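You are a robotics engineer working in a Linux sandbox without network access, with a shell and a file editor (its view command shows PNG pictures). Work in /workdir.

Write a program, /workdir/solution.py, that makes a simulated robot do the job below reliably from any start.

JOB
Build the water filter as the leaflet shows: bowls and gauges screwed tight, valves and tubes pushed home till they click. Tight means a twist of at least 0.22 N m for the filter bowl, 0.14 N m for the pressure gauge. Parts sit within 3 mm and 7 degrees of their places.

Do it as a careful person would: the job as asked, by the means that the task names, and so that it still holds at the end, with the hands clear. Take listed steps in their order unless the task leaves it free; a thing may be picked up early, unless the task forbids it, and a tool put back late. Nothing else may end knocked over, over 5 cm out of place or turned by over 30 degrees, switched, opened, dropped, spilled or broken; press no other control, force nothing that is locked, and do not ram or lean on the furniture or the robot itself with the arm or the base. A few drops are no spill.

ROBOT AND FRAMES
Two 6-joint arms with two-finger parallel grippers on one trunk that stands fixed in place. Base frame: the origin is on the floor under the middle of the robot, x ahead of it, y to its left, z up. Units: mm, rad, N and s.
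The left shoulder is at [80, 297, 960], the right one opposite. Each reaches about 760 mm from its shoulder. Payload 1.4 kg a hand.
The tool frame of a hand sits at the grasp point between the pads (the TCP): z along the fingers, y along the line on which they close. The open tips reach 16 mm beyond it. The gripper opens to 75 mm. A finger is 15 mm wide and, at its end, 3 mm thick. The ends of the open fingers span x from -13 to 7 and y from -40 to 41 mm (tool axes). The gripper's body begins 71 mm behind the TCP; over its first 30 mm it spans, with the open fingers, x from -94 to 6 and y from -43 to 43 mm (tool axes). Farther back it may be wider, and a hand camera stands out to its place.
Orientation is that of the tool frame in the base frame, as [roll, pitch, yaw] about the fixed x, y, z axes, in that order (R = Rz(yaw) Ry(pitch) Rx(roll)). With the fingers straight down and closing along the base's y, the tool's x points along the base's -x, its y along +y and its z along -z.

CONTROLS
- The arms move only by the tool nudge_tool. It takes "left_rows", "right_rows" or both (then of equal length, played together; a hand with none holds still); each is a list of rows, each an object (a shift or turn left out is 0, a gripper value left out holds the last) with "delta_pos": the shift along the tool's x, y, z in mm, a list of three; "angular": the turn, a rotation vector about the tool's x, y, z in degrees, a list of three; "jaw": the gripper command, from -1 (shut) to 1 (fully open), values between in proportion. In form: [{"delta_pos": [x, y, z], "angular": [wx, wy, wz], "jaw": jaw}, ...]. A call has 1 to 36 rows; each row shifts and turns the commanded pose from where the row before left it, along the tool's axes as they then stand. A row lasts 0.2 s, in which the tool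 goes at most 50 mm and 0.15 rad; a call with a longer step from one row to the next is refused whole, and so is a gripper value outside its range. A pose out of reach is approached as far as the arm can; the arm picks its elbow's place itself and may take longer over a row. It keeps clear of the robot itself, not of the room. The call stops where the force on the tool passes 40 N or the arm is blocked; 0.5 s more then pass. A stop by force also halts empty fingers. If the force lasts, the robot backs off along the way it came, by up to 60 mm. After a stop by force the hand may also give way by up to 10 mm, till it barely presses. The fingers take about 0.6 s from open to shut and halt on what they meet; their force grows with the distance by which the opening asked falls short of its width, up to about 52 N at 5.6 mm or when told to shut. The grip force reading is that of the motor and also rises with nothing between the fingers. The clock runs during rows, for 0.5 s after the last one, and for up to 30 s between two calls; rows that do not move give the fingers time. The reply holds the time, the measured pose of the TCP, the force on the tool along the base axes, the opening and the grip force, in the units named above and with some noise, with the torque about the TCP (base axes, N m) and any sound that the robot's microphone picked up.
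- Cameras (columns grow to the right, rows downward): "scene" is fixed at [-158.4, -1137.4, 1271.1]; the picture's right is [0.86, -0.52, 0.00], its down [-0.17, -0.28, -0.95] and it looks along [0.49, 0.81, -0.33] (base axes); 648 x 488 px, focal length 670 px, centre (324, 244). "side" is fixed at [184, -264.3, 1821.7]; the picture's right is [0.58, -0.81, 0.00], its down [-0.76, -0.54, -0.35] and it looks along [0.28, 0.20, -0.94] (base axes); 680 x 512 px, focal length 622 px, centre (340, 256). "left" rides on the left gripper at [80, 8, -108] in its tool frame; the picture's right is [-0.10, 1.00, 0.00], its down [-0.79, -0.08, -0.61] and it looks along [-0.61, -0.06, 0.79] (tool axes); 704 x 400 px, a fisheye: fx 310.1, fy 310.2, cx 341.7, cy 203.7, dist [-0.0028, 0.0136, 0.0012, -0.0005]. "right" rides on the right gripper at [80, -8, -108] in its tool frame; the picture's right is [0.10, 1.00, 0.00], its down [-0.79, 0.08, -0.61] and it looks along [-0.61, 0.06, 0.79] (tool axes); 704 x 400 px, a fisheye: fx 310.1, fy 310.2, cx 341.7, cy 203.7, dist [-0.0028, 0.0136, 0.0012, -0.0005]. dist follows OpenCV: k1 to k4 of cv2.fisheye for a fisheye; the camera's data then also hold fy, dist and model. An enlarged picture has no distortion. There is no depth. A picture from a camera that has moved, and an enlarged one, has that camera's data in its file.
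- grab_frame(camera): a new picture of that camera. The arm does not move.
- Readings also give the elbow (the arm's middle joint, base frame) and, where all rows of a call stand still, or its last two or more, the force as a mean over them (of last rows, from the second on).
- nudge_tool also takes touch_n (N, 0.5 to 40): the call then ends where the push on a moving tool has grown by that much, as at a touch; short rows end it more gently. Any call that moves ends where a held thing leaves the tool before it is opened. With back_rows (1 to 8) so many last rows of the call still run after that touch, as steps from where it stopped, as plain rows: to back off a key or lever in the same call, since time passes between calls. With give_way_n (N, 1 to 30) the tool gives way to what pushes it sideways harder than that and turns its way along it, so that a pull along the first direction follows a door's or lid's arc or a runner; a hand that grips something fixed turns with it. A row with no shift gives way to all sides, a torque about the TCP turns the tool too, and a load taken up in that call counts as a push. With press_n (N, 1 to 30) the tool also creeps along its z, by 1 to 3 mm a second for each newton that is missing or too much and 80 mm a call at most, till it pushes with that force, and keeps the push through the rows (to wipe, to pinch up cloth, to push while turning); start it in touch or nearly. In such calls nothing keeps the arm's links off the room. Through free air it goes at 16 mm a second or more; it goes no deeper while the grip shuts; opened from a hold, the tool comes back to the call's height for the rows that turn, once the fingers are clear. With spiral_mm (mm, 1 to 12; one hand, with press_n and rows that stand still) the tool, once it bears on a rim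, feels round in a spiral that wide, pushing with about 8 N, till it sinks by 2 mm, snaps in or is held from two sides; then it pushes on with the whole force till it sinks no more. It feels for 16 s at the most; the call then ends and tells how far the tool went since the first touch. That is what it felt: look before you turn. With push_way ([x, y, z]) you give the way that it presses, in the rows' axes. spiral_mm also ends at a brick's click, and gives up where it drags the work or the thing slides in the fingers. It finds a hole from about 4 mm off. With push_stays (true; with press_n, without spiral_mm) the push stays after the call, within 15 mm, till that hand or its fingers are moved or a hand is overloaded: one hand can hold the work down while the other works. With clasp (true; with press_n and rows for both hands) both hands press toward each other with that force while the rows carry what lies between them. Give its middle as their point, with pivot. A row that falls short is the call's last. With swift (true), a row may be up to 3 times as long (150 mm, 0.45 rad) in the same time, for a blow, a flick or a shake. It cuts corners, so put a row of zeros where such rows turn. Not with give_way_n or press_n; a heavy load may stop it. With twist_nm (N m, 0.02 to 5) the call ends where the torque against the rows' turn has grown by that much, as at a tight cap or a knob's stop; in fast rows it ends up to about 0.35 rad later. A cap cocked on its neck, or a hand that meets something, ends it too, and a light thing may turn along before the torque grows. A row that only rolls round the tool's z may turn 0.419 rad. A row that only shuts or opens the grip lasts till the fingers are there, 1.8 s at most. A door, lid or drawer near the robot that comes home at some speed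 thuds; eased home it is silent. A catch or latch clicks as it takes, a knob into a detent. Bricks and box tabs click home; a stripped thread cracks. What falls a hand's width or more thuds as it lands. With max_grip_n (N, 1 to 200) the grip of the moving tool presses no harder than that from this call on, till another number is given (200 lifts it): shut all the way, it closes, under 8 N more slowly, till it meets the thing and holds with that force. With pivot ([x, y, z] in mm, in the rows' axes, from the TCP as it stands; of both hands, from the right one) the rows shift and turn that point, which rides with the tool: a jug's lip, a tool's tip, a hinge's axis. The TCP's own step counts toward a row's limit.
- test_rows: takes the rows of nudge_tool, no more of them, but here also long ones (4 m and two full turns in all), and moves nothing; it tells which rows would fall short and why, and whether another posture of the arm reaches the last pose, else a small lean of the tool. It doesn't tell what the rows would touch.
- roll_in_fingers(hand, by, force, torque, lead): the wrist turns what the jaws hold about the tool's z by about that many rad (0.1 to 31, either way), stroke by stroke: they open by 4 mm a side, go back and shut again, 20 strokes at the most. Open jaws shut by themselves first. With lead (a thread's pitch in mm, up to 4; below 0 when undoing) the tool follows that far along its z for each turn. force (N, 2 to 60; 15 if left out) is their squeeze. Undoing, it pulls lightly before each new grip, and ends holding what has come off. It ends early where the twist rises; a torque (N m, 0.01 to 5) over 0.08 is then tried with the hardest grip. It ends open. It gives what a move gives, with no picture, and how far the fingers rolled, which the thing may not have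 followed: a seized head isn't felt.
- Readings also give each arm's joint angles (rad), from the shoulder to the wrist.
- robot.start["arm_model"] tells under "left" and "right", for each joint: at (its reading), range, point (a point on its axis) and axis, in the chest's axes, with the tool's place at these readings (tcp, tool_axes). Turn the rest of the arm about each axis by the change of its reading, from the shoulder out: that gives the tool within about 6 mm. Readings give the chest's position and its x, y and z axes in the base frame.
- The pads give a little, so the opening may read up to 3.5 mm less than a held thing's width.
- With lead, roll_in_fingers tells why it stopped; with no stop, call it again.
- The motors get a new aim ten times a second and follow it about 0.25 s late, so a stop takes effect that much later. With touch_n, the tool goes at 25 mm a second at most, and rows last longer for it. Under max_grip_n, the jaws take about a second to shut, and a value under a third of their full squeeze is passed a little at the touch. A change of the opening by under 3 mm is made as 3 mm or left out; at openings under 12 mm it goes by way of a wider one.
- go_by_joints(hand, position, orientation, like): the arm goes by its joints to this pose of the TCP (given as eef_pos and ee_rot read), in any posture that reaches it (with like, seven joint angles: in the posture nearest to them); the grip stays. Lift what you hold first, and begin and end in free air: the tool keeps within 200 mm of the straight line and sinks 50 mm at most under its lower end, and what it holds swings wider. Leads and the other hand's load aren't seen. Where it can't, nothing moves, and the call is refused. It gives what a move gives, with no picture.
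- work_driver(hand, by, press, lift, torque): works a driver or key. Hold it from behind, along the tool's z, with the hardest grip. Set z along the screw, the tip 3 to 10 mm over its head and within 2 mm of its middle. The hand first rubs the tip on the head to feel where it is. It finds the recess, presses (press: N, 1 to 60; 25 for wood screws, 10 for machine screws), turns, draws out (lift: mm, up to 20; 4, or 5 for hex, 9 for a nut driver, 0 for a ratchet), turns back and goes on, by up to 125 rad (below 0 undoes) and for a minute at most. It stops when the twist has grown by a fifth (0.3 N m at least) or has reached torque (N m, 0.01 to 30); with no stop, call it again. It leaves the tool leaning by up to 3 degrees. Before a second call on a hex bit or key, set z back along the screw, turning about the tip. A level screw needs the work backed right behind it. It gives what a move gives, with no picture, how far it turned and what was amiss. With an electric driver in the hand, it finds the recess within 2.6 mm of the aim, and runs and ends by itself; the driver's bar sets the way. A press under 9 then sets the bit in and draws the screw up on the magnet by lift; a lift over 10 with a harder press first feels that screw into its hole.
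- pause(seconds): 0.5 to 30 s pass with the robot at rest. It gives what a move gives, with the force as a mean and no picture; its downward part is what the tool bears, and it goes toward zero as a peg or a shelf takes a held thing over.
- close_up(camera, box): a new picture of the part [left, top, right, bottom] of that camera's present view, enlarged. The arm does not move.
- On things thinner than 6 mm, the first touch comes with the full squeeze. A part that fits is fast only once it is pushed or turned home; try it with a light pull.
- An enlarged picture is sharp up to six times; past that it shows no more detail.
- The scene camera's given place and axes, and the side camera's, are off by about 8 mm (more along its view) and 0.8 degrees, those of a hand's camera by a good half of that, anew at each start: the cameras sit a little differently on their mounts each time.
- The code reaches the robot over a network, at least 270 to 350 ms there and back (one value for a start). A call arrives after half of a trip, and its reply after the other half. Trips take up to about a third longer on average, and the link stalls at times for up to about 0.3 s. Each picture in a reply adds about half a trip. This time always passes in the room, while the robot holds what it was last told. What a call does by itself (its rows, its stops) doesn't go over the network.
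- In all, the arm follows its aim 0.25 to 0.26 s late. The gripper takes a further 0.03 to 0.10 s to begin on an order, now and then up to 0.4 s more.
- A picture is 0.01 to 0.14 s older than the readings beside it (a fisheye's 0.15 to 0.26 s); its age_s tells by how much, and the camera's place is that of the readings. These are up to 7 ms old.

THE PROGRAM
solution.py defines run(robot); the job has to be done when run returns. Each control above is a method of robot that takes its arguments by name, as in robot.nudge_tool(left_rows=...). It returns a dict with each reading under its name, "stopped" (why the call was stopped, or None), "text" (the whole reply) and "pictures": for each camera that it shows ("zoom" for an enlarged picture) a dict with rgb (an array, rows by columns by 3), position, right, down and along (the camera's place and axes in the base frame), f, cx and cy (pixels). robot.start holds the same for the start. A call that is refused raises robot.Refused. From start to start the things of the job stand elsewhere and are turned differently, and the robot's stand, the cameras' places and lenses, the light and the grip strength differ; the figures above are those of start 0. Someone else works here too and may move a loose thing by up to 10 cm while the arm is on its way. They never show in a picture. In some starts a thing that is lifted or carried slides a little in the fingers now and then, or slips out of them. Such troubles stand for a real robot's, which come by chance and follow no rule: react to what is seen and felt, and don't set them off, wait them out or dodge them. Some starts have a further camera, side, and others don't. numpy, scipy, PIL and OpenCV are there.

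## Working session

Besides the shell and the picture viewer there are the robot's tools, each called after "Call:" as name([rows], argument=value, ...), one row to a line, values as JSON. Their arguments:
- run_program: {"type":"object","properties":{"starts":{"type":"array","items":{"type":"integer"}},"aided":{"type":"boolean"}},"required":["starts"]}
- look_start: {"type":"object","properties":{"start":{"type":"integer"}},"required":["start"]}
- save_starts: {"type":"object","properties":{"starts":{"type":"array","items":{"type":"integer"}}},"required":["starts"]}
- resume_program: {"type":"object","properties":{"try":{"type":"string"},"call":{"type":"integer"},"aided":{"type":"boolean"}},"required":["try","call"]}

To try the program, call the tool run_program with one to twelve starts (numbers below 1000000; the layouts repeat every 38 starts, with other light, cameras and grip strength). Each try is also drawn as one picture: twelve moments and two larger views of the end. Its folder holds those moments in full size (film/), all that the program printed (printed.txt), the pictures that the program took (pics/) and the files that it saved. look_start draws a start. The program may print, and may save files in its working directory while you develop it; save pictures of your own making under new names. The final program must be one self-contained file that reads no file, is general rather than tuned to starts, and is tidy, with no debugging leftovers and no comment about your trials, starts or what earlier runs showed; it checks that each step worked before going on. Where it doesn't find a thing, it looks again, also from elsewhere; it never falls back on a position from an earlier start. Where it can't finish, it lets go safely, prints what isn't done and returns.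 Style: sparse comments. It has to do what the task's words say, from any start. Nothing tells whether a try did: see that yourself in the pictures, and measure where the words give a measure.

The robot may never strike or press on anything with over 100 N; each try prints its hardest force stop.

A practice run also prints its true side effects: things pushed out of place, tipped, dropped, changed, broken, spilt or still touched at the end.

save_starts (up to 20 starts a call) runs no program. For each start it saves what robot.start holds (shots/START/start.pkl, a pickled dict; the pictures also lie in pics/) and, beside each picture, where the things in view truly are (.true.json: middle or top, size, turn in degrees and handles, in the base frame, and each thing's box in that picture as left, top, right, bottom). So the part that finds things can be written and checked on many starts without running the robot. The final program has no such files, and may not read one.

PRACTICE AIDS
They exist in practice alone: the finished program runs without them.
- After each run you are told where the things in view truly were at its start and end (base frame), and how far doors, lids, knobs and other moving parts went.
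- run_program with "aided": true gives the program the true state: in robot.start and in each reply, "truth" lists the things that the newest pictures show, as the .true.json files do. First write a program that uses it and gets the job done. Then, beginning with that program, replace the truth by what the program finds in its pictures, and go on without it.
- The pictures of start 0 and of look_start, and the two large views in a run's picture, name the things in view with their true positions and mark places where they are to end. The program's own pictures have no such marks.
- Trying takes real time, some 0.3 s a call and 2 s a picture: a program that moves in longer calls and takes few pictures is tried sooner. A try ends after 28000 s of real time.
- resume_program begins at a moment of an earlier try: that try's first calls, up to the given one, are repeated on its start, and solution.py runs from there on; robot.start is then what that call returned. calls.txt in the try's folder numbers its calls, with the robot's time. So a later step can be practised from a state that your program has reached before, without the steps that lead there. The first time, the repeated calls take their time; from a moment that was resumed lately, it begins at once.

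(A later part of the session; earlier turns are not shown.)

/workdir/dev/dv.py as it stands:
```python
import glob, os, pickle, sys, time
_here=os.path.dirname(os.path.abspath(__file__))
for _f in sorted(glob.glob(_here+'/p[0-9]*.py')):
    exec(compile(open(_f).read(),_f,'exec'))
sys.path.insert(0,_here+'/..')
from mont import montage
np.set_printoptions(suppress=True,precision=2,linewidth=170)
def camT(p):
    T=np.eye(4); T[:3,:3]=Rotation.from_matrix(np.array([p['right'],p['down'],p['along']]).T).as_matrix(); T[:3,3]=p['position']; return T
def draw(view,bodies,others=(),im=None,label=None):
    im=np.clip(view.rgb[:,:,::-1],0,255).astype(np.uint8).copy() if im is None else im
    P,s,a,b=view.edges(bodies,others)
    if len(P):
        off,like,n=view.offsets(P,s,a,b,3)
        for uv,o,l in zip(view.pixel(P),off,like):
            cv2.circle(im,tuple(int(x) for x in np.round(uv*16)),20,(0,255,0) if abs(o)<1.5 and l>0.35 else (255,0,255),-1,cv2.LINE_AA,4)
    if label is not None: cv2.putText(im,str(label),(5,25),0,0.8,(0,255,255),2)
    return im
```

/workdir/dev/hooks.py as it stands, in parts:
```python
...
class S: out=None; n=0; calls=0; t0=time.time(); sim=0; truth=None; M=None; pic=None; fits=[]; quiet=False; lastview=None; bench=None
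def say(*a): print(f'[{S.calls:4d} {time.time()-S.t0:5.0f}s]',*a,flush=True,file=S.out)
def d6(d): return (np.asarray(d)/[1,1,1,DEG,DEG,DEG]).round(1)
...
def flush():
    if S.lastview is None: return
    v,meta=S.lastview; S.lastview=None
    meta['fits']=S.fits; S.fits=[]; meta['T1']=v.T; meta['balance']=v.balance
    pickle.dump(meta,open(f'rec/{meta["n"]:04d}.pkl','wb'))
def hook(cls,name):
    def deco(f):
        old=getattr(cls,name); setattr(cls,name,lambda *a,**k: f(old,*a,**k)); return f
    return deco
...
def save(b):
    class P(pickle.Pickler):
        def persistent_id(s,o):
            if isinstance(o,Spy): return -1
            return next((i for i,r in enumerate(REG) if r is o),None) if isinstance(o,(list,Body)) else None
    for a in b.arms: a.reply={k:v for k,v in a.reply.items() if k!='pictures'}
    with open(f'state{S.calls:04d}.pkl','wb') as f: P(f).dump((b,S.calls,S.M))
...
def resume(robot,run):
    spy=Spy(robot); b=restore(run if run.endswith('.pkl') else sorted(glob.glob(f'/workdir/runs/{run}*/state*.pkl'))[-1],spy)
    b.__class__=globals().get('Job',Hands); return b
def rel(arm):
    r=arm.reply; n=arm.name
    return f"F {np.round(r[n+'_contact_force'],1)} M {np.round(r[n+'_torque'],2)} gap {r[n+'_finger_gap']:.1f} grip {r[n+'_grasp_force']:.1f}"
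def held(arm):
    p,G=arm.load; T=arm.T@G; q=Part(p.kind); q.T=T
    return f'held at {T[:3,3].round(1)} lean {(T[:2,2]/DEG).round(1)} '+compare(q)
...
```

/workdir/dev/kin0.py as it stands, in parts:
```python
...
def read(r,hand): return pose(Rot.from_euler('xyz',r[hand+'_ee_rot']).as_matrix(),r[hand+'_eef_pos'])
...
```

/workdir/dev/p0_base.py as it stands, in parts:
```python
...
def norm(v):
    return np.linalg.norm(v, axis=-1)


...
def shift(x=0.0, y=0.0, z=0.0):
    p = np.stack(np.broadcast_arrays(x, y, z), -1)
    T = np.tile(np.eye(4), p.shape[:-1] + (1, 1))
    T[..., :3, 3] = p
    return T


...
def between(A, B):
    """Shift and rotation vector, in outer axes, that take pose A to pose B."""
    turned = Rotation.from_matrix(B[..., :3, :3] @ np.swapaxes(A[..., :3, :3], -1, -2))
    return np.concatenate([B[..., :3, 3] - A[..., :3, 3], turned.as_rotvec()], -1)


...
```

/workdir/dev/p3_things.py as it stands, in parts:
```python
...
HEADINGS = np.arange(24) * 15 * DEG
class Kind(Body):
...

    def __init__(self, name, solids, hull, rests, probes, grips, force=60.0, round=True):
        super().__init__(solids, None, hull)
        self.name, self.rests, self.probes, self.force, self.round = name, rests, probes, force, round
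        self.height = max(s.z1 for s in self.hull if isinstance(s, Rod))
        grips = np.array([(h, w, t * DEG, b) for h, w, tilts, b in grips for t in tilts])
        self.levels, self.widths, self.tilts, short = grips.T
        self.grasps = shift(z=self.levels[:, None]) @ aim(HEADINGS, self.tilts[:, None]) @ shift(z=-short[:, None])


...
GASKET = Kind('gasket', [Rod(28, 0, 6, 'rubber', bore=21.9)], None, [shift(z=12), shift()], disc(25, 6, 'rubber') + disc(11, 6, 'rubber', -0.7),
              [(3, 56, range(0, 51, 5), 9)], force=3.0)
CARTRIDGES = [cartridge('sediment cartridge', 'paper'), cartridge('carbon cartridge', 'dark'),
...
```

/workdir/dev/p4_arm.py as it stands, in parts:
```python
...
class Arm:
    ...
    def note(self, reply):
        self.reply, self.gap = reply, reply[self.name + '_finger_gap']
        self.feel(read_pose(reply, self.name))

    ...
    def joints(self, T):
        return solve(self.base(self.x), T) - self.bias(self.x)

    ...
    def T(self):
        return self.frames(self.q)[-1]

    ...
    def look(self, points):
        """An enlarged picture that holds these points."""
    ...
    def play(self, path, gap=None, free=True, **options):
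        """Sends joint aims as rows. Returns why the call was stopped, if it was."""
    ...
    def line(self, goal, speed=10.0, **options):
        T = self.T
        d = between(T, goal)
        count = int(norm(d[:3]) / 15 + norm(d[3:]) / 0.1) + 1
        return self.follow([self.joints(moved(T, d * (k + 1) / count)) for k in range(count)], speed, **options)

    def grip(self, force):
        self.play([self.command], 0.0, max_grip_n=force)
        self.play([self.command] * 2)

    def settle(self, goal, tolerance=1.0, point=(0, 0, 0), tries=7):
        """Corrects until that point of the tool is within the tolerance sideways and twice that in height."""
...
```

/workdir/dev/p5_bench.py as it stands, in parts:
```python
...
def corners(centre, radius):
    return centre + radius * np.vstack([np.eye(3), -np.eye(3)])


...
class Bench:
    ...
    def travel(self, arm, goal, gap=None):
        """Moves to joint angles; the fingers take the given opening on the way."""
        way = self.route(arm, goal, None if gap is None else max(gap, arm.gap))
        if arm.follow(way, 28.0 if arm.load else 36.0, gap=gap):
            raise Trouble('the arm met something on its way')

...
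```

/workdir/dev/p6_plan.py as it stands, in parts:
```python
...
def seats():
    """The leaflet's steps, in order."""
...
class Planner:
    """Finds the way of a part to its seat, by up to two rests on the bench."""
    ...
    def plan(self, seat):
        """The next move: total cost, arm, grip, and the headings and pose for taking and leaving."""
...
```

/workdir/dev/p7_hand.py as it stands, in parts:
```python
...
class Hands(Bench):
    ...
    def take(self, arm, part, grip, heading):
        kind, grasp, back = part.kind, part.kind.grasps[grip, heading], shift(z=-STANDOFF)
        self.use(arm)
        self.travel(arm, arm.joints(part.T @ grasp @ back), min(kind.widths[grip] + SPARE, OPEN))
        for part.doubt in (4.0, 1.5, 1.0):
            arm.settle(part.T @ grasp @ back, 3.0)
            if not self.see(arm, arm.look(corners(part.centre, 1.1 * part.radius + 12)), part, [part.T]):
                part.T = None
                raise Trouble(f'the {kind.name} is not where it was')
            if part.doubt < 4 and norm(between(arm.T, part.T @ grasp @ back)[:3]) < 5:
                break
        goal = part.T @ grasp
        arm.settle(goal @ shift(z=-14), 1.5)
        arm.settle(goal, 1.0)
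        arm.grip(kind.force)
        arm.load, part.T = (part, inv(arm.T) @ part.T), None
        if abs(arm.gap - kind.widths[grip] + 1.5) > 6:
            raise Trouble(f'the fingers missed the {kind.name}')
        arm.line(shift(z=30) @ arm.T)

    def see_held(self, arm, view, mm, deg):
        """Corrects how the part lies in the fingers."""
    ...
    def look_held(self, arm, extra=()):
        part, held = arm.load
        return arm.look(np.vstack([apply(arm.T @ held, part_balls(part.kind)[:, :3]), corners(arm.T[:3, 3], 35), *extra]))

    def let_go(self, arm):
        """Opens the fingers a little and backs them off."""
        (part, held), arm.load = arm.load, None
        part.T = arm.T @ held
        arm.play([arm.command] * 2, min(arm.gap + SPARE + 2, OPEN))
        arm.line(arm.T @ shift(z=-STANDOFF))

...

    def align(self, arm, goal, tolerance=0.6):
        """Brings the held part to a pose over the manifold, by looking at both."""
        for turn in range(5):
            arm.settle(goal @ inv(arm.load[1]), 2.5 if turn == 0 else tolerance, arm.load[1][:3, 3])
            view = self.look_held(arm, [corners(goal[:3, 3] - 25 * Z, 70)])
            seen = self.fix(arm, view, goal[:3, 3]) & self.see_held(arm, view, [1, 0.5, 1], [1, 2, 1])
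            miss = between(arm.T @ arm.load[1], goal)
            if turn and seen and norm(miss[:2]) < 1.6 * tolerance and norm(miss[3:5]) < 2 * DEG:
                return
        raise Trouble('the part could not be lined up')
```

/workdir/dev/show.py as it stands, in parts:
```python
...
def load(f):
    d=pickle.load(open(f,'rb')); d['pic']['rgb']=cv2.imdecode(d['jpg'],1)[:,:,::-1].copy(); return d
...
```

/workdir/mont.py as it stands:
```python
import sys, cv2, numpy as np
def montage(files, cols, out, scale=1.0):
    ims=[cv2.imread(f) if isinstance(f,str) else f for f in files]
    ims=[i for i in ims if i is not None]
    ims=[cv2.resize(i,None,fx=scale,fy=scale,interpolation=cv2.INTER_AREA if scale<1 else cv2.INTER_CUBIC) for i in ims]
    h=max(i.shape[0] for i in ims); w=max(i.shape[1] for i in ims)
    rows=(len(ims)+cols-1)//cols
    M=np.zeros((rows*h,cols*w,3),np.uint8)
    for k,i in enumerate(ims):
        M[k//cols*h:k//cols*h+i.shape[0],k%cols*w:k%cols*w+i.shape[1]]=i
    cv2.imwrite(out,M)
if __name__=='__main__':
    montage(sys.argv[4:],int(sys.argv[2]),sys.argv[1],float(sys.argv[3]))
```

View /workdir/runs/013_start38/film.png

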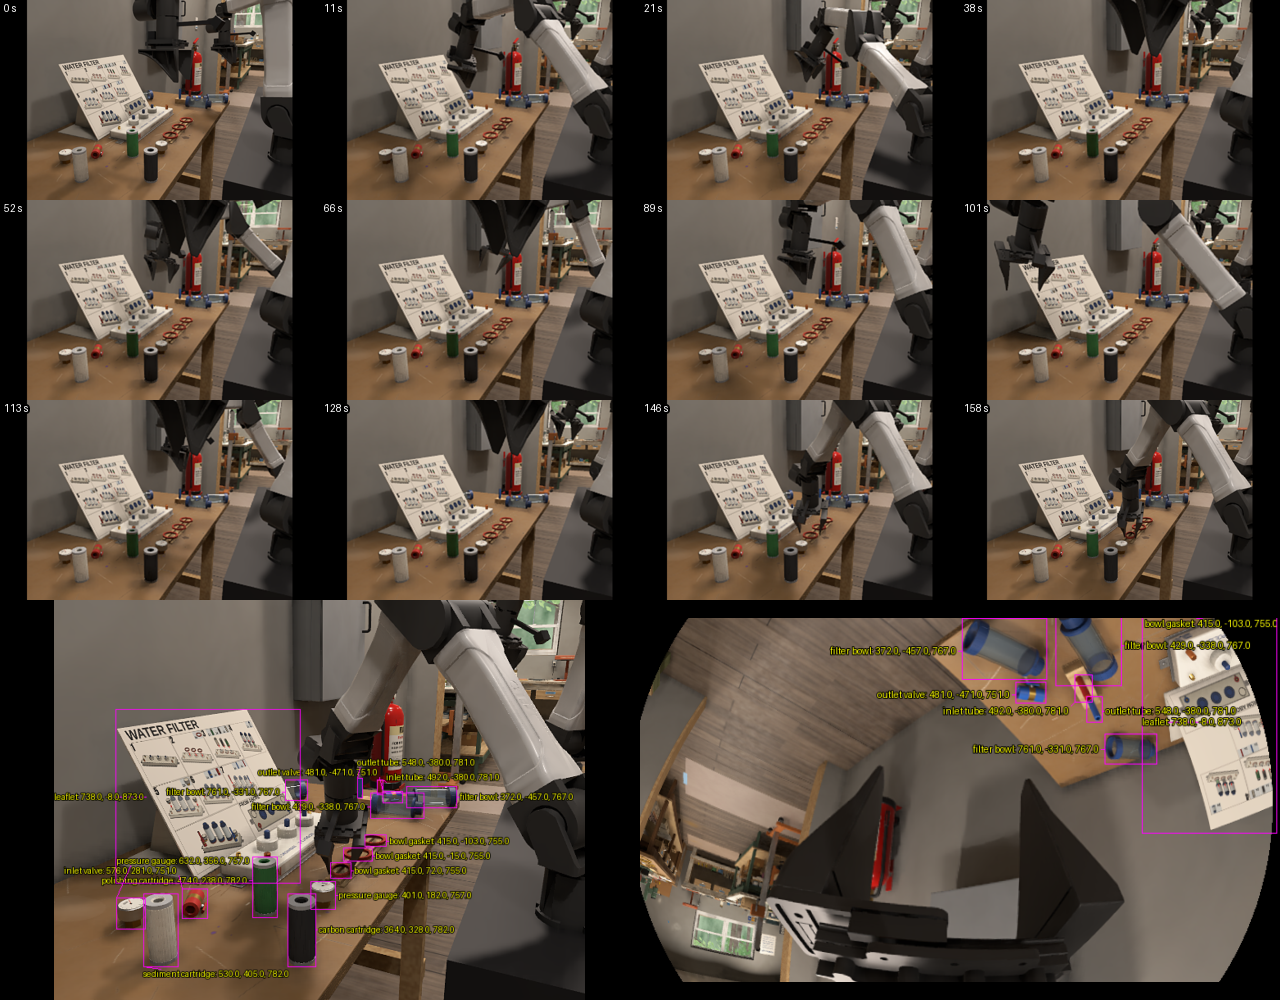

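```bash
cat > /workdir/solution.py <<'EOF'
import sys
sys.path.insert(0,'/workdir/dev')
from hooks import *
def run(robot):
    b=resume(robot,'012_start38'); S.calls=95
    arm=b.arms[0]; d=pickle.load(open('/workdir/runs/013_start38/rec/0086.pkl','rb')); arm.x,arm.P=d['x'],d['P']; arm.q=d['q']; arm.note(robot.start); arm.command=arm.q
    try:
        say(rel(arm)); pts=corners(arm.T[:3,3],50); arm.look(pts)
        for f in (1,2,3,5):
            arm.play([arm.command],0.0,max_grip_n=f); say(f,rel(arm)); say(arm.reply['text'][-300:] if f==1 else '')
            arm.play([arm.command]*4); say(f,rel(arm)); arm.look(pts)
        arm.play([arm.command]*3,70); say(rel(arm)); arm.look(pts)
    finally: flush()
EOF
```

```text
(no output)
```

Call:
resume_program(try="013_start38", call=95)

```text
start 38: the program ran to its end; ended at 176 s after 21 calls; force stops 0; side effects: none; picture: runs/014_start38/film.png
truly, at the start (base frame, mm): bowl gasket middle [415.0, 73.0, 755.0], turned -90.0 degrees; sediment cartridge middle [530.0, 405.0, 782.0], turned 81.0 degrees; bowl gasket middle [415.0, -15.0, 755.0], turned -90.0 degrees; carbon cartridge middle [364.0, 328.0, 782.0], turned 160.0 degrees; bowl gasket middle [415.0, -103.0, 755.0], turned -90.0 degrees; polishing cartridge middle [474.0, 238.0, 782.0], turned -152.0 degrees; filter bowl middle [761.0, -331.0, 767.0], turned 51.0 degrees; filter bowl middle [372.0, -457.0, 767.0], turned 25.0 degrees; filter bowl middle [429.0, -338.0, 767.0], turned -175.0 degrees; pressure gauge middle [401.0, 182.0, 757.0], turned 7.0 degrees; inlet valve middle [576.0, 281.0, 751.0], turned -152.0 degrees; inlet tube middle [492.0, -380.0, 781.0], turned -90.0 degrees; pressure gauge middle [632.0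, 356.0, 757.0], turned 103.0 degrees; outlet valve middle [481.0, -471.0, 751.0], turned 135.0 degrees; outlet tube middle [548.0, -380.0, 781.0], turned -90.0 degrees
truly, at the end (base frame, mm): bowl gasket middle [415.0, 72.0, 755.0], turned -87.0 degrees; sediment cartridge middle [530.0, 405.0, 782.0], turned 81.0 degrees; bowl gasket middle [415.0, -15.0, 755.0], turned -90.0 degrees; carbon cartridge middle [364.0, 328.0, 782.0], turned 160.0 degrees; bowl gasket middle [415.0, -103.0, 755.0], turned -90.0 degrees; polishing cartridge middle [474.0, 238.0, 782.0], turned -152.0 degrees; filter bowl middle [761.0, -331.0, 767.0], turned 51.0 degrees; filter bowl middle [372.0, -457.0, 767.0], turned 25.0 degrees; filter bowl middle [429.0, -338.0, 767.0], turned -175.0 degrees; pressure gauge middle [401.0, 182.0, 757.0], turned 7.0 degrees; inlet valve middle [576.0, 281.0, 751.0], turned -152.0 degrees; inlet tube middle [492.0, -380.0, 781.0], turned -90.0 degrees; pressure gauge middle [632.0, 356.0, 757.0], turned 103.0 degrees; outlet valve middle [481.0, -471.0, 751.0], turned 135.0 degrees; outlet tube middle [548.0, -380.0, 781.0], turned -90.0 degrees; leaflet middle [738.0, -8.0, 873.0], turned -89.0 degrees
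```

```bash
cd /workdir; cat runs/014_start38/log.txt; cd dev; python show.py 014 3 0.55 96 101 106 111 114 116
```

```text
[  95    12s] F [-2.  -0.1  0.5] M [-0.05 -0.02 -0.04] gap 69.0 grip 0.0
[  98    16s] 1 F [-3.   0.9  0.4] M [ 0.01 -0.06 -0.06] gap 44.5 grip 0.6
[  98    16s] p: 75.0
right_grasp_force: 0.1
right_joint angles: [-0.754, -0.311, 0.0, 1.607, 1.353, 1.567, -0.002]
right_elbow: [16.0, -258.0, 1210.9]
left joints allow a turn about the tool's z of: [1.396, -2.793]
chest position: [-0.1, 0.1, 960.2]
chest axes: [[1.0, 0.0, 0.0], [0.0, 1.0, 0.0], [0.0, 0.0, 1.0]]
[  99    17s] 1 F [ 3.  -1.8 -0.1] M [ 0.   -0.01 -0.04] gap 40.6 grip 1.7
[ 102    21s] 2 F [ 1.8 -1.7 -0.8] M [ 0.01  0.05 -0.06] gap 40.6 grip 1.3
[ 102    21s] 
[ 103    22s] 2 F [ 2.4 -1.5  0.2] M [ 0.03  0.05 -0.07] gap 40.6 grip 1.5
[ 106    26s] 3 F [-0.8 -0.5  1.3] M [ 0.02 -0.07 -0.01] gap 35.5 grip 7.0
[ 106    26s] 
[ 107    28s] 3 F [-0.7 -0.1  0.9] M [-0.04 -0.03 -0.04] gap 35.5 grip 6.5
[ 110    32s] 5 F [-0.3 -0.1  0.2] M [-0.01  0.01 -0.08] gap 35.5 grip 7.1
[ 110    32s] 
[ 111    33s] 5 F [ 0.2  0.  -0.1] M [-0.02  0.01 -0.08] gap 35.5 grip 6.8
[ 114    37s] F [ 1.3 -0.4 -0.3] M [-0.03  0.07 -0.04] gap 69.4 grip 0.0Traceback (most recent call last):
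  File "/workdir/dev/show.py", line 12, in <module>
    f=[f for f in files(run) if int(f[-8:-4])<=int(a.rstrip('r'))][-1]; d=load(f)
      ~~~~~~~~~~~~~~~~~~~~~~~~~~~~~~~~~~~~~~~~~~~~~~~~~~~~~~~~~~~~^^^^
IndexError: list index out of range
```

View /tmp/m.png

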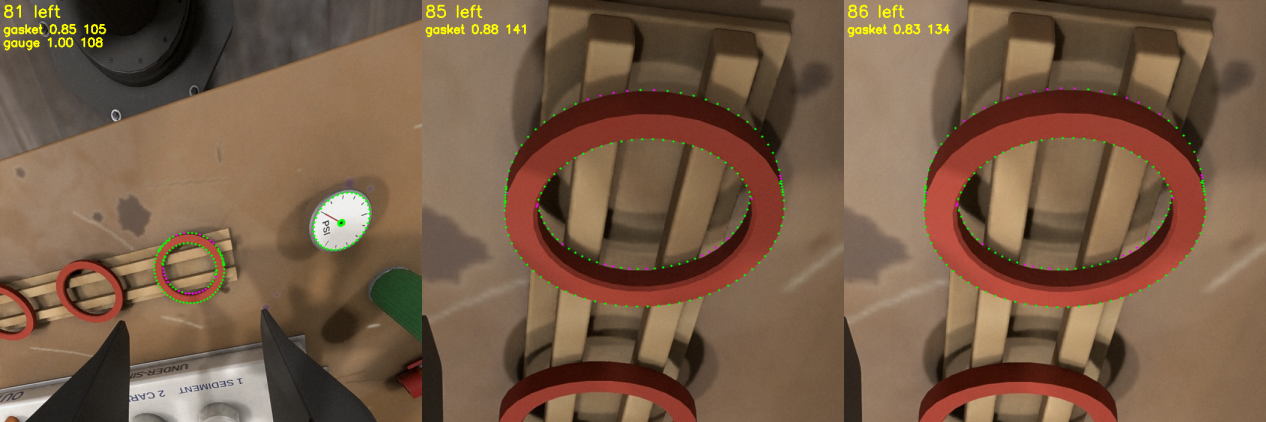

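```bash
cd /workdir/dev; ls ../runs/014_start38/rec; python show.py 014 4 0.5 97 101 109 116; grep -c . ../runs/014_start38/calls.txt
```

```text
0097.pkl
0101.pkl
0105.pkl
0109.pkl
0113.pkl
0116.pkl
116
```

View /tmp/m.png

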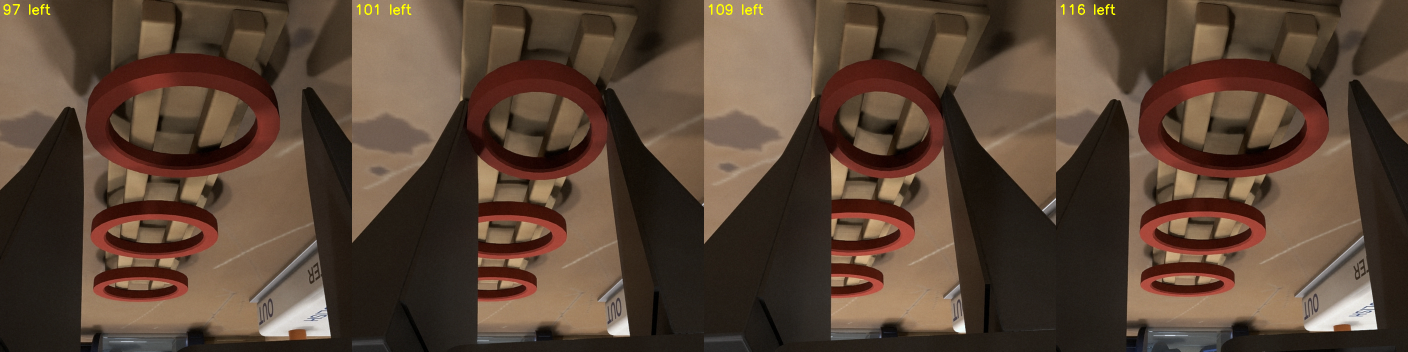

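```bash
cd /workdir/dev; python - <<'EOF'
s=open('p4_arm.py').read()
s=s.replace('''    def grip(self, force):
        self.play([self.command], 0.0, max_grip_n=force)
''','''    def grip(self, force, gap=0.0):
        self.play([self.command], gap, max_grip_n=force)
''')
open('p4_arm.py','w').write(s)
s=open('p7_hand.py').read()
s=s.replace("arm.grip(kind.force)","arm.grip(200, kind.pinch)")
open('p7_hand.py','w').write(s)
s=open('p3_things.py').read()
s=s.replace("force=60.0","pinch=0.0").replace("self.force, self.round = name, rests, probes, force, round","self.pinch, self.round = name, rests, probes, pinch, round").replace("force=3.0","pinch=53.0")
open('p3_things.py','w').write(s)
s=open('hooks.py').read()
s+='''
@hook(Arm,'grip')
def _(old,arm,*a,**k):
    r=old(arm,*a,**k); say('   grip',rel(arm)); return r
@hook(Arm,'settle')
def _(old,arm,goal,tol=1.0,point=(0,0,0),*a,**k):
    n=S.calls; r=old(arm,goal,tol,point,*a,**k)
    if S.calls>n and not S.quiet: say(f'      settle {S.calls-n} calls tol {tol} left',d6(between(arm.T@shift(*point),goal@shift(*point))))
    return r
@hook(Hands,'see_held')
def _(old,b,arm,*a,**k):
    r=old(b,arm,*a,**k); say('   see_held',r,held(arm)); return r
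'''
open('hooks.py','w').write(s)
EOF
cat > /workdir/solution.py <<'EOF'
import sys
sys.path.insert(0,'/workdir/dev')
from hooks import *
def run(robot):
    b=resume(robot,'012_start38')
    try:
      for seat in seats()[:3]:
        part=min([p for p in b.parts if p.kind is seat.kind and not p.fitted],key=lambda p:norm(p.centre-seat.T[:3,3]))
        c,arm,g,take,put,rest=Planner(b,part).plan(seat); say('plan',arm.name,g,take,put)
        b.take(arm,part,g,take); say('taken',rel(arm))
        b.see_held(arm,b.look_held(arm),[2,1,2],[2,4,2])
        goal=seat.T@rz(HEADINGS[put]-HEADINGS[take])
        b.travel(arm,arm.joints(shift(z=seat.lift)@goal@inv(arm.load[1])))
        b.align(arm,shift(z=seat.entry+3)@goal); save(b)
        arm.line(shift(z=seat.drop)@goal@inv(arm.load[1]),2.0); say(rel(arm),held(arm))
        b.see_held(arm,b.look_held(arm),[2,1,3],[3,6,3])
        b.let_go(arm); part.T=seat.T; part.doubt=2; part.fitted=True
        b.see(arm,arm.look(corners(part.centre,50)),part,[part.T]); save(b)
    finally: flush()
EOF
```

```text
(no output)
```

Call:
resume_program(try="012_start38", call=77, aided=true)

```text
start 38: the program crashed; ended at 195 s after 53 calls; force stops 0; side effects: none; picture: runs/015_start38/film.png
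truly, at the start (base frame, mm): bowl gasket middle [415.0, 73.0, 755.0], turned -90.0 degrees; sediment cartridge middle [530.0, 405.0, 782.0], turned 81.0 degrees; bowl gasket middle [415.0, -15.0, 755.0], turned -90.0 degrees; carbon cartridge middle [364.0, 328.0, 782.0], turned 160.0 degrees; bowl gasket middle [415.0, -103.0, 755.0], turned -90.0 degrees; polishing cartridge middle [474.0, 238.0, 782.0], turned -152.0 degrees; filter bowl middle [761.0, -331.0, 767.0], turned 51.0 degrees; filter bowl middle [372.0, -457.0, 767.0], turned 25.0 degrees; filter bowl middle [429.0, -338.0, 767.0], turned -175.0 degrees; pressure gauge middle [401.0, 182.0, 757.0], turned 7.0 degrees; inlet valve middle [576.0, 281.0, 751.0], turned -152.0 degrees; inlet tube middle [492.0, -380.0, 781.0], turned -90.0 degrees; pressure gauge middle [632.0, 356.0, 757.0], turned 103.0 degrees; outlet valve middle [481.0, -471.0, 751.0], turned 135.0 degrees; outlet tube middle [548.0, -380.0, 781.0], turned -90.0 degrees
truly, at the end (base frame, mm): bowl gasket middle [413.0, 72.0, 755.0], turned -86.0 degrees; sediment cartridge middle [530.0, 405.0, 782.0], turned 81.0 degrees; bowl gasket middle [415.0, -15.0, 755.0], turned -90.0 degrees; carbon cartridge middle [364.0, 328.0, 782.0], turned 160.0 degrees; bowl gasket middle [415.0, -103.0, 755.0], turned -90.0 degrees; polishing cartridge middle [474.0, 238.0, 782.0], turned -152.0 degrees; filter bowl middle [761.0, -331.0, 767.0], turned 51.0 degrees; filter bowl middle [372.0, -457.0, 767.0], turned 25.0 degrees; filter bowl middle [429.0, -338.0, 767.0], turned -175.0 degrees; pressure gauge middle [401.0, 182.0, 757.0], turned 7.0 degrees; inlet valve middle [576.0, 281.0, 751.0], turned -152.0 degrees; inlet tube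 middle [492.0, -380.0, 781.0], turned -90.0 degrees; pressure gauge middle [632.0, 356.0, 757.0], turned 103.0 degrees; outlet valve middle [481.0, -471.0, 751.0], turned 135.0 degrees; outlet tube middle [548.0, -380.0, 781.0], turned -90.0 degrees; leaflet middle [738.0, -8.0, 873.0], turned -89.0 degrees
Traceback (most recent call last):
  File "solution.py", line 14, in run
    b.align(arm,shift(z=seat.entry+3)@goal); save(b)
    ~~~~~~~^^^^^^^^^^^^^^^^^^^^^^^^^^^^^^^^
  File "/workdir/dev/p7_hand.py", line 82, in align
    raise Trouble('the part could not be lined up')
dv.Trouble: the part could not be lined up
```

```bash
cd /workdir; cut -c1-170 runs/015_start38/log.txt | head -60; ls runs/015_start38/rec | tr '\n' ' '
```

```text
[  77     1s] plan left 4 19 22
[  80     6s]       settle 1 calls tol 3.0 left [-0.4  0.7 -0.2  0.   0.   0. ]
[  82     7s]       fit gasket share 0.80 n 130 step [ 1.6 -4.4  0.4 -0.9 -0.2 -0. ] sd [5.1 4.8 1.8 0.9 0.9 0.6] f 1494
[  82     7s]    see gasket True (array([-148.5,   85.9,   14.7]), 'err [ 1.5 -2.1 -0.3] yaw 60/-90.0 tilt 0.7/0')
[  83     9s]       fit gasket share 0.81 n 131 step [ 0.1 -0.1 -0.2 -0.   0.   0. ] sd [3.2 2.9 1.4 0.8 0.8 0.6] f 1506
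[  83     9s]    see gasket True (array([-148.5,   85.8,   14.7]), 'err [ 1.5 -2.2 -0.3] yaw 61/-90.0 tilt 0.8/0')
[  84    10s]       settle 1 calls tol 1.5 left [-1.2  0.2 -1.2 -0.4  0.  -0.3]
[  85    10s]       settle 1 calls tol 1.0 left [ 0.8 -0.  -0.3  0.2  0.2  0.1]
[  87    12s]    grip F [-2.7  1.6  2.2] M [ 0.02 -0.01 -0.02] gap 53.1 grip 0.8
[  88    14s] taken F [ 0.  -0.4 -2.8] M [-0.03 -0.04 -0.02] gap 53.1 grip 0.4
[  90    16s]       fit gasket share 0.04 n 5 step [ 0.   1.7 -2.3  4.1  0.9 -0.1] sd [1.1 2.  2.  3.9 2.2 0.1] f 1383
[  90    16s]    see_held False held at [-150.8   86.5   38.8] lean [1.1 0.3] err [ 1.2 -0.5 26.8] yaw 17/-86.0 tilt 1.2/0
[  90    16s]    route 3 0.1s
[  92    19s]       settle 1 calls tol 2.5 left [-1.6  0.9  1.5  0.3  0.3  0.2]
[  94    21s]       fit manifold share 0.91 n 100 step [ 1.4  0.1 -1.1  0.   0.1  0. ] sd [1.9 2.2 1.8 0.4 0.4 0.3] f 816
[  94    21s]       fit gasket share 0.00 n 0 step [ 0.  0.  0. -0. -0.  0.] sd [0.9 0.7 1.  1.3 1.8 0. ] f 816
[  94    21s]    see_held False held at [ 9.8 78.6 50.5] lean [-0.4  0.4] err [161.7  -8.3  38.5] yaw 136/-86.0 tilt 0.6/0
[ 101    25s]       settle 7 calls tol 0.6 left [-0.4 -2.  -0.2  0.   0.4 -0. ]
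[ 103    27s]       fit manifold share 0.91 n 101 step [ 0.5 -0.   1.1 -0.1 -0.1 -0. ] sd [1.3 1.4 1.3 0.3 0.4 0.3] f 839
[ 103    28s]       fit gasket share 0.00 n 0 step [0. 0. 0. 0. 0. 0.] sd [0.9 0.7 1.  1.3 1.8 0. ] f 839
[ 103    28s]    see_held False held at [ 9.5 81.1 51.7] lean [-0.6  0. ] err [161.5  -5.9  39.7] yaw 178/-86.0 tilt 0.6/0
[ 110    32s]       settle 7 calls tol 0.6 left [-0.2  1.   0.4 -0.1 -0.1  0.2]
[ 112    34s]       fit manifold share 0.88 n 84 step [ 0.1  0.6 -0.8  0.   0.1 -0. ] sd [1.2 1.3 1.3 0.3 0.4 0.3] f 832
[ 112    34s]       fit gasket share 0.00 n 0 step [ 0.  0.  0.  0.  0. -0.] sd [0.9 0.7 1.  1.3 1.8 0. ] f 832
[ 112    34s]    see_held False held at [ 9.7 78.  51.3] lean [-0.  0.] err [161.7  -9.   39.3] yaw 126/-86.0 tilt 0.0/0
[ 119    39s]       settle 7 calls tol 0.6 left [ 0.8 -1.8 -1.8 -0.1 -0.3 -0.2]
[ 121    42s]       fit manifold share 0.92 n 89 step [-0.1 -1.   0.2 -0.1  0.  -0.1] sd [1.3 1.4 1.3 0.3 0.4 0.3] f 855
[ 121    42s]       fit gasket share 0.00 n 0 step [ 0.  0. -0. -0.  0.  0.] sd [0.9 0.7 1.  1.3 1.8 0. ] f 855
[ 121    42s]    see_held False held at [ 8.  81.4 53.8] lean [ 0.2 -0.1] err [160.   -5.6  41.8] yaw -23/-86.0 tilt 0.2/0
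[ 128    46s]       settle 7 calls tol 0.6 left [-0.6  0.6  0.8  0.   0.  -0. ]
[ 130    49s]       fit manifold share 0.87 n 85 step [ 0.1 -0.1  0.7 -0.   0.  -0.1] sd [1.2 1.3 1.3 0.3 0.4 0.3] f 832
[ 130    49s]       fit gasket share 0.00 n 0 step [-0.  0. -0. -0. -0. -0.] sd [0.9 0.7 1.  1.3 1.8 0. ] f 832
[ 130    49s]    see_held False held at [ 9.9 77.9 51.3] lean [-0.2  0.1] err [161.9  -9.1  39.3] yaw 148/-86.0 tilt 0.2/0
0082.pkl 0083.pkl 0090.pkl 0094.pkl 0103.pkl 0112.pkl 0121.pkl 0130.pkl 
```

```bash
cd /workdir/dev; cat > /workdir/solution.py <<'EOF'
import sys
sys.path.insert(0,'/workdir/dev')
from hooks import *
def run(robot):
    b=resume(robot,'012_start38'); S.calls=94
    arm=b.arms[0]; d=pickle.load(open('/workdir/runs/015_start38/rec/0094.pkl','rb')); arm.x,arm.P=d['x'],d['P']; arm.q=d['q']; arm.note(robot.start); arm.command=arm.q
    arm.line(shift(z=15)@arm.T)
    def step(j,deg,rows=2,split=1):
        q0=arm.q; s=np.zeros(6); s[j]=deg*DEG
        arm.play([arm.command+s*(k+1)/split for k in range(split)]+[arm.command+s]*(rows-1),free=False); return (arm.q-q0)/DEG
    for j in (0,1,2):
        for size in (0.03,0.08):
            out=[]
            for sign in (1,-1,1):
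                out.append(' '.join(f'{step(j,sign*size)[j]:+.2f}' for k in range(7 if size<0.05 else 4)))
            say(f'j{j+1} {size}',' | '.join(out))
    out=[]
    for k in range(4): step(0,0.2*(-1)**k,1); out.append(' '.join(f'{step(0,0,1)[0]:+.3f}' for k in range(3)))
    say('creep',out)
EOF
```

```text
(no output)
```

Call:
resume_program(try="015_start38", call=94)

```text
start 38: the program ran to its end; ended at 298 s after 116 calls; force stops 0; side effects: none; picture: runs/016_start38/film.png
truly, at the start (base frame, mm): bowl gasket middle [415.0, 73.0, 755.0], turned -90.0 degrees; sediment cartridge middle [530.0, 405.0, 782.0], turned 81.0 degrees; bowl gasket middle [415.0, -15.0, 755.0], turned -90.0 degrees; carbon cartridge middle [364.0, 328.0, 782.0], turned 160.0 degrees; bowl gasket middle [415.0, -103.0, 755.0], turned -90.0 degrees; polishing cartridge middle [474.0, 238.0, 782.0], turned -152.0 degrees; filter bowl middle [761.0, -331.0, 767.0], turned 51.0 degrees; filter bowl middle [372.0, -457.0, 767.0], turned 25.0 degrees; filter bowl middle [429.0, -338.0, 767.0], turned -175.0 degrees; pressure gauge middle [401.0, 182.0, 757.0], turned 7.0 degrees; inlet valve middle [576.0, 281.0, 751.0], turned -152.0 degrees; inlet tube middle [492.0, -380.0, 781.0], turned -90.0 degrees; pressure gauge middle [632.0, 356.0, 757.0], turned 103.0 degrees; outlet valve middle [481.0, -471.0, 751.0], turned 135.0 degrees; outlet tube middle [548.0, -380.0, 781.0], turned -90.0 degrees
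truly, at the end (base frame, mm): bowl gasket middle [413.0, 72.0, 755.0], turned -86.0 degrees; sediment cartridge middle [530.0, 405.0, 782.0], turned 81.0 degrees; bowl gasket middle [415.0, -15.0, 755.0], turned -90.0 degrees; carbon cartridge middle [364.0, 328.0, 782.0], turned 160.0 degrees; bowl gasket middle [415.0, -103.0, 755.0], turned -90.0 degrees; polishing cartridge middle [474.0, 238.0, 782.0], turned -152.0 degrees; filter bowl middle [761.0, -331.0, 767.0], turned 51.0 degrees; filter bowl middle [372.0, -457.0, 767.0], turned 25.0 degrees; filter bowl middle [429.0, -338.0, 767.0], turned -175.0 degrees; pressure gauge middle [401.0, 182.0, 757.0], turned 7.0 degrees; inlet valve middle [576.0, 281.0, 751.0], turned -152.0 degrees; inlet tube middle [492.0, -380.0, 781.0], turned -90.0 degrees; pressure gauge middle [632.0, 356.0, 757.0], turned 103.0 degrees; outlet valve middle [481.0, -471.0, 751.0], turned 135.0 degrees; outlet tube middle [548.0, -380.0, 781.0], turned -90.0 degrees; leaflet middle [738.0, -8.0, 873.0], turned -89.0 degrees
```

```bash
cd /workdir; cut -c1-220 runs/016_start38/log.txt
```

```text
[ 116    31s] j1 0.03 +0.02 +0.00 +0.02 +0.01 +0.01 +0.01 +0.03 | -0.02 +0.04 -0.07 -0.06 -0.00 -0.00 +0.01 | -0.01 +0.03 +0.02 +0.01 -0.00 -0.02 +0.10
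[ 128    38s] j1 0.08 +0.18 +0.05 +0.10 -0.01 | +0.00 -0.11 -0.05 -0.12 | +0.00 +0.19 +0.04 +0.12
[ 149    52s] j2 0.03 -0.12 +0.09 +0.00 -0.12 +0.03 +0.17 -0.45 | +0.01 -0.02 -0.04 -0.10 +0.11 +0.03 -0.09 | -0.06 -0.01 +0.10 +0.04 +0.06 -0.14 +0.19
[ 161    59s] j2 0.08 +0.00 +0.08 +0.17 +0.41 | +0.03 -0.04 -0.03 -0.02 | +0.08 -0.11 +0.00 -0.09
[ 182    72s] j3 0.03 -0.27 -0.07 +0.00 -0.07 +0.10 +0.09 -0.80 | -0.08 +0.12 +0.29 -0.33 +0.08 +0.00 -0.63 | -0.47 +0.13 +0.11 +0.20 +0.35 +0.50 +0.00
[ 194    79s] j3 0.08 +0.47 +0.14 +0.08 +0.33 | -0.32 -0.76 +0.11 -0.33 | +0.00 +0.00 +0.34 +0.02
[ 210    88s] creep ['+0.010 -0.003 +0.006', '-0.030 +0.000 +0.000', '-0.003 +0.004 +0.004', '-0.016 -0.004 +0.000']
```

```bash
cd /workdir/dev; sed -i 's/pinch=53.0/pinch=46.0/' p3_things.py; python - <<'EOF'
s=open('p7_hand.py').read()
s=s.replace("def align(self, arm, goal, tolerance=0.6):","def align(self, arm, goal, tolerance=1.0):").replace("1.6 * tolerance","1.3 * tolerance")
s=s.replace("if abs(arm.gap - kind.widths[grip] + 1.5) > 6:","if abs(arm.gap - (kind.pinch or kind.widths[grip]) + 1.5) > 6:")
open('p7_hand.py','w').write(s)
EOF
cat > /workdir/solution.py <<'EOF'
import sys
sys.path.insert(0,'/workdir/dev')
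from hooks import *
def run(robot):
    b=resume(robot,'012_start38')
    try:
      for seat,off in zip(seats()[:3],(0,2,3.5)):
        part=min([p for p in b.parts if p.kind is seat.kind and not p.fitted],key=lambda p:norm(p.centre-seat.T[:3,3]))
        c,arm,g,take,put,rest=Planner(b,part).plan(seat); say('plan',arm.name,g,take,put)
        b.take(arm,part,g,take); say('taken',rel(arm))
        b.look_held(arm); say(held(arm))
        goal=shift(off)@seat.T@rz(HEADINGS[put]-HEADINGS[take])
        b.travel(arm,arm.joints(shift(z=seat.lift)@goal@inv(arm.load[1])))
        for k in range(2):
            arm.settle(shift(z=seat.entry+2)@goal@inv(arm.load[1]),1.0 if k else 2.5)
            b.fix(arm,b.look_held(arm,[corners(goal[:3,3],70)]),goal[:3,3]); say(held(arm))
        save(b)
        arm.load=None; arm.play([arm.command]*4,66); arm.line(arm.T@shift(z=-STANDOFF)); part.T=seat.T; part.doubt=2; part.fitted=True
        b.see(arm,arm.look(corners(part.centre,50)),part,[part.T]); save(b)
    finally: flush()
EOF
```

```text
(no output)
```

Call:
resume_program(try="012_start38", call=77, aided=true)

```text
start 38: the program ran to its end; ended at 264 s after 92 calls; force stops 0; side effects: none; picture: runs/017_start38/film.png
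truly, at the start (base frame, mm): bowl gasket middle [415.0, 73.0, 755.0], turned -90.0 degrees; sediment cartridge middle [530.0, 405.0, 782.0], turned 81.0 degrees; bowl gasket middle [415.0, -15.0, 755.0], turned -90.0 degrees; carbon cartridge middle [364.0, 328.0, 782.0], turned 160.0 degrees; bowl gasket middle [415.0, -103.0, 755.0], turned -90.0 degrees; polishing cartridge middle [474.0, 238.0, 782.0], turned -152.0 degrees; filter bowl middle [761.0, -331.0, 767.0], turned 51.0 degrees; filter bowl middle [372.0, -457.0, 767.0], turned 25.0 degrees; filter bowl middle [429.0, -338.0, 767.0], turned -175.0 degrees; pressure gauge middle [401.0, 182.0, 757.0], turned 7.0 degrees; inlet valve middle [576.0, 281.0, 751.0], turned -152.0 degrees; inlet tube middle [492.0, -380.0, 781.0], turned -90.0 degrees; pressure gauge middle [632.0, 356.0, 757.0], turned 103.0 degrees; outlet valve middle [481.0, -471.0, 751.0], turned 135.0 degrees; outlet tube middle [548.0, -380.0, 781.0], turned -90.0 degrees
truly, at the end (base frame, mm): bowl gasket middle [573.0, 65.0, 773.0], turned -41.0 degrees; sediment cartridge middle [530.0, 405.0, 782.0], turned 81.0 degrees; bowl gasket middle [573.0, -15.0, 773.0], turned -138.0 degrees; carbon cartridge middle [364.0, 328.0, 782.0], turned 160.0 degrees; bowl gasket middle [573.0, -96.0, 773.0], turned -135.0 degrees; polishing cartridge middle [474.0, 238.0, 782.0], turned -152.0 degrees; filter bowl middle [761.0, -331.0, 767.0], turned 51.0 degrees; filter bowl middle [372.0, -457.0, 767.0], turned 25.0 degrees; filter bowl middle [429.0, -338.0, 767.0], turned -175.0 degrees; pressure gauge middle [401.0, 182.0, 757.0], turned 7.0 degrees; inlet valve middle [576.0, 281.0, 751.0], turned -152.0 degrees; inlet tube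 middle [492.0, -380.0, 781.0], turned -90.0 degrees; pressure gauge middle [632.0, 356.0, 757.0], turned 103.0 degrees; outlet valve middle [481.0, -471.0, 751.0], turned 135.0 degrees; outlet tube middle [548.0, -380.0, 781.0], turned -90.0 degrees; leaflet middle [738.0, -8.0, 873.0], turned -89.0 degrees
```

```bash
cd /workdir; grep -v "fit " runs/017_start38/log.txt | cut -c1-170 | head -60; ls runs/017_start38/rec | tr '\n' ' '
```

```text
[  77     2s] plan left 4 19 22
[  80     6s]       settle 1 calls tol 3.0 left [-0.4  1.1 -0.9 -0.1 -0.3  0.2]
[  82     9s]    see gasket True (array([-148.6,   86. ,   14.4]), 'err [ 1.4 -2.  -0.6] yaw 51/-90.0 tilt 0.7/0')
[  83    10s]    see gasket True (array([-148.6,   86. ,   14.5]), 'err [ 1.4 -2.  -0.5] yaw 62/-90.0 tilt 0.7/0')
[  84    11s]       settle 1 calls tol 1.5 left [-1.3  0.4 -0.9  0.2  0.4 -0.1]
[  85    12s]       settle 1 calls tol 1.0 left [ 0.2  0.1 -0.9  0.  -0.   0. ]
[  87    15s]    grip F [-3.6  1.8  2. ] M [ 0.    0.03 -0.05] gap 46.2 grip 1.4
[  88    17s] taken F [ 3.7 -1.9 -2.2] M [-0.01 -0.04  0.  ] gap 46.1 grip 0.3
[  90    20s] held at [-150.1   85.    39.4] lean [0.8 0.5] err [ 1.9 -3.   6.4] yaw 33/-89.0 tilt 0.9/0
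[  90    20s]    route 3 0.1s
[  94    28s]       settle 3 calls tol 2.5 left [-1.9  0.7  0.3  0.1  0.5 -0.1]
[  96    31s] held at [10.8 78.4 53. ] lean [-0.8  0.3] err [ 1.8 -0.5  5. ] yaw 157/-44.0 tilt 0.9/0
[ 103    41s]       settle 7 calls tol 1.0 left [ 0.6 -0.8  0.4  0.1 -0.1  0.1]
[ 105    44s] held at [ 8.4 80.4 49.8] lean [0.2 0.1] err [ 1.4 -0.6  5.8] yaw 24/-44.0 tilt 0.2/1
[ 108    48s]    see gasket False 
[ 108    48s] plan right 5 5 2
[ 111    55s]       settle 1 calls tol 3.0 left [ 1.5  0.6  1.5  0.3 -0.1 -0.3]
[ 113    57s]    see gasket True (array([-151.1,    0.5,   14.9]), 'err [-1.1  0.5 -0.1] yaw -81/-90.0 tilt 0.6/0')
[ 114    59s]    see gasket True (array([-151.1,    0.5,   14.7]), 'err [-1.1  0.5 -0.3] yaw -87/-90.0 tilt 0.7/0')
[ 117    61s]       settle 3 calls tol 1.5 left [-0.4 -0.9 -0.4  0.1  0.3 -0.2]
[ 120    63s]       settle 3 calls tol 1.0 left [-0.5 -0.4  0.2 -0.  -0.2 -0.1]
[ 122    66s]    grip F [ 0.8 -0.7  0.5] M [-0.08 -0.03 -0.01] gap 46.1 grip 0.6
[ 123    69s] taken F [ 1.6  0.8 -3.6] M [ 0.01 -0.07  0.01] gap 46.1 grip 0.7
[ 124    70s] held at [-152.4   -0.3   38.4] lean [ 0.5 -0.3] err [-1.4 -0.3  9.4] yaw -37/-94.0 tilt 0.6/1
[ 124    70s]    route 3 0.1s
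[ 126    77s]       settle 1 calls tol 2.5 left [0.9 0.3 1.3 0.  0.  0.2]
[ 128    80s] held at [ 8.9  0.1 47.5] lean [0.  0.1] err [0.9 1.1 8.5] yaw 73/-139.0 tilt 0.1/2
[ 135    89s]       settle 7 calls tol 1.0 left [-0.   1.4  3.9  0.2  0.2  0.1]
[ 136    91s] held at [ 9.4  0.3 45.1] lean [-0.1  0.3] err [0.4 1.3 9.1] yaw 115/-138.0 tilt 0.3/2
[ 139    95s]    see gasket True (array([ 8.1, -0.1, 31.4]), 'err [ 0.1 -0.1 -1.6] yaw -152/-138.0 tilt 0.3/0')
[ 139    95s] plan right 4 5 2
[ 141    98s]       settle 1 calls tol 3.0 left [-0.3  0.4  0.4  0.   0.1  0. ]
[ 142   100s]    see gasket True (array([-150.9,  -88.3,   14.8]), 'err [-0.9 -0.3 -0.2] yaw -93/-90.0 tilt 0.3/0')
[ 143   100s]       settle 1 calls tol 3.0 left [ 0.1 -0.3 -0.4  0.7 -0.3  0. ]
[ 145   103s]    see gasket True (array([-151.,  -88.,   15.]), 'err [-1.  0.  0.] yaw -104/-90.0 tilt 0.4/0')
[ 148   106s]       settle 3 calls tol 1.5 left [-0.7 -0.3  0.5  0.   0.   0.7]
[ 152   109s]       settle 4 calls tol 1.0 left [-0.2 -0.   0.7  0.1 -0.1 -0. ]
[ 154   112s]    grip F [-4.5 -2.9  2. ] M [ 0.03  0.02 -0.05] gap 45.9 grip 9.2
[ 155   113s] taken F [ 0.   0.7 -3.3] M [ 0.   -0.03 -0.01] gap 44.2 grip 0.9
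[ 156   115s] held at [-151.7  -88.5   38.5] lean [ 0.4 -0. ] err [-0.7  0.5  2.5] yaw -6/-90.0 tilt 0.4/1
[ 156   115s]    route 3 0.2s
[ 158   122s]       settle 1 calls tol 2.5 left [ 0.9  0.3  0.1  0.1 -0.   0.2]
[ 160   125s] held at [ 11.  -79.6  49.5] lean [-0.   0.1] err [1.  0.4 1.5] yaw 110/-135.0 tilt 0.1/1
[ 163   129s]       settle 3 calls tol 1.0 left [ 0.6  0.2 -0.2  0.1 -0.3  0.3]
[ 165   132s] held at [ 11.6 -79.7  49.8] lean [0.2 0.1] err [1.6 0.3 0.8] yaw 32/-135.0 tilt 0.2/1
[ 169   137s]    see gasket False 
0082.pkl 0083.pkl 0090.pkl 0096.pkl 0105.pkl 0108.pkl 0113.pkl 0114.pkl 0124.pkl 0128.pkl 0136.pkl 0139.pkl 0142.pkl 0145.pkl 0156.pkl 0160.pkl 0165.pkl 0169.pkl 
```

```bash
cd /workdir/dev; python show.py 017 4 0.5 90 105 108 124 136 139 165 169
```

```text
(no output)
```

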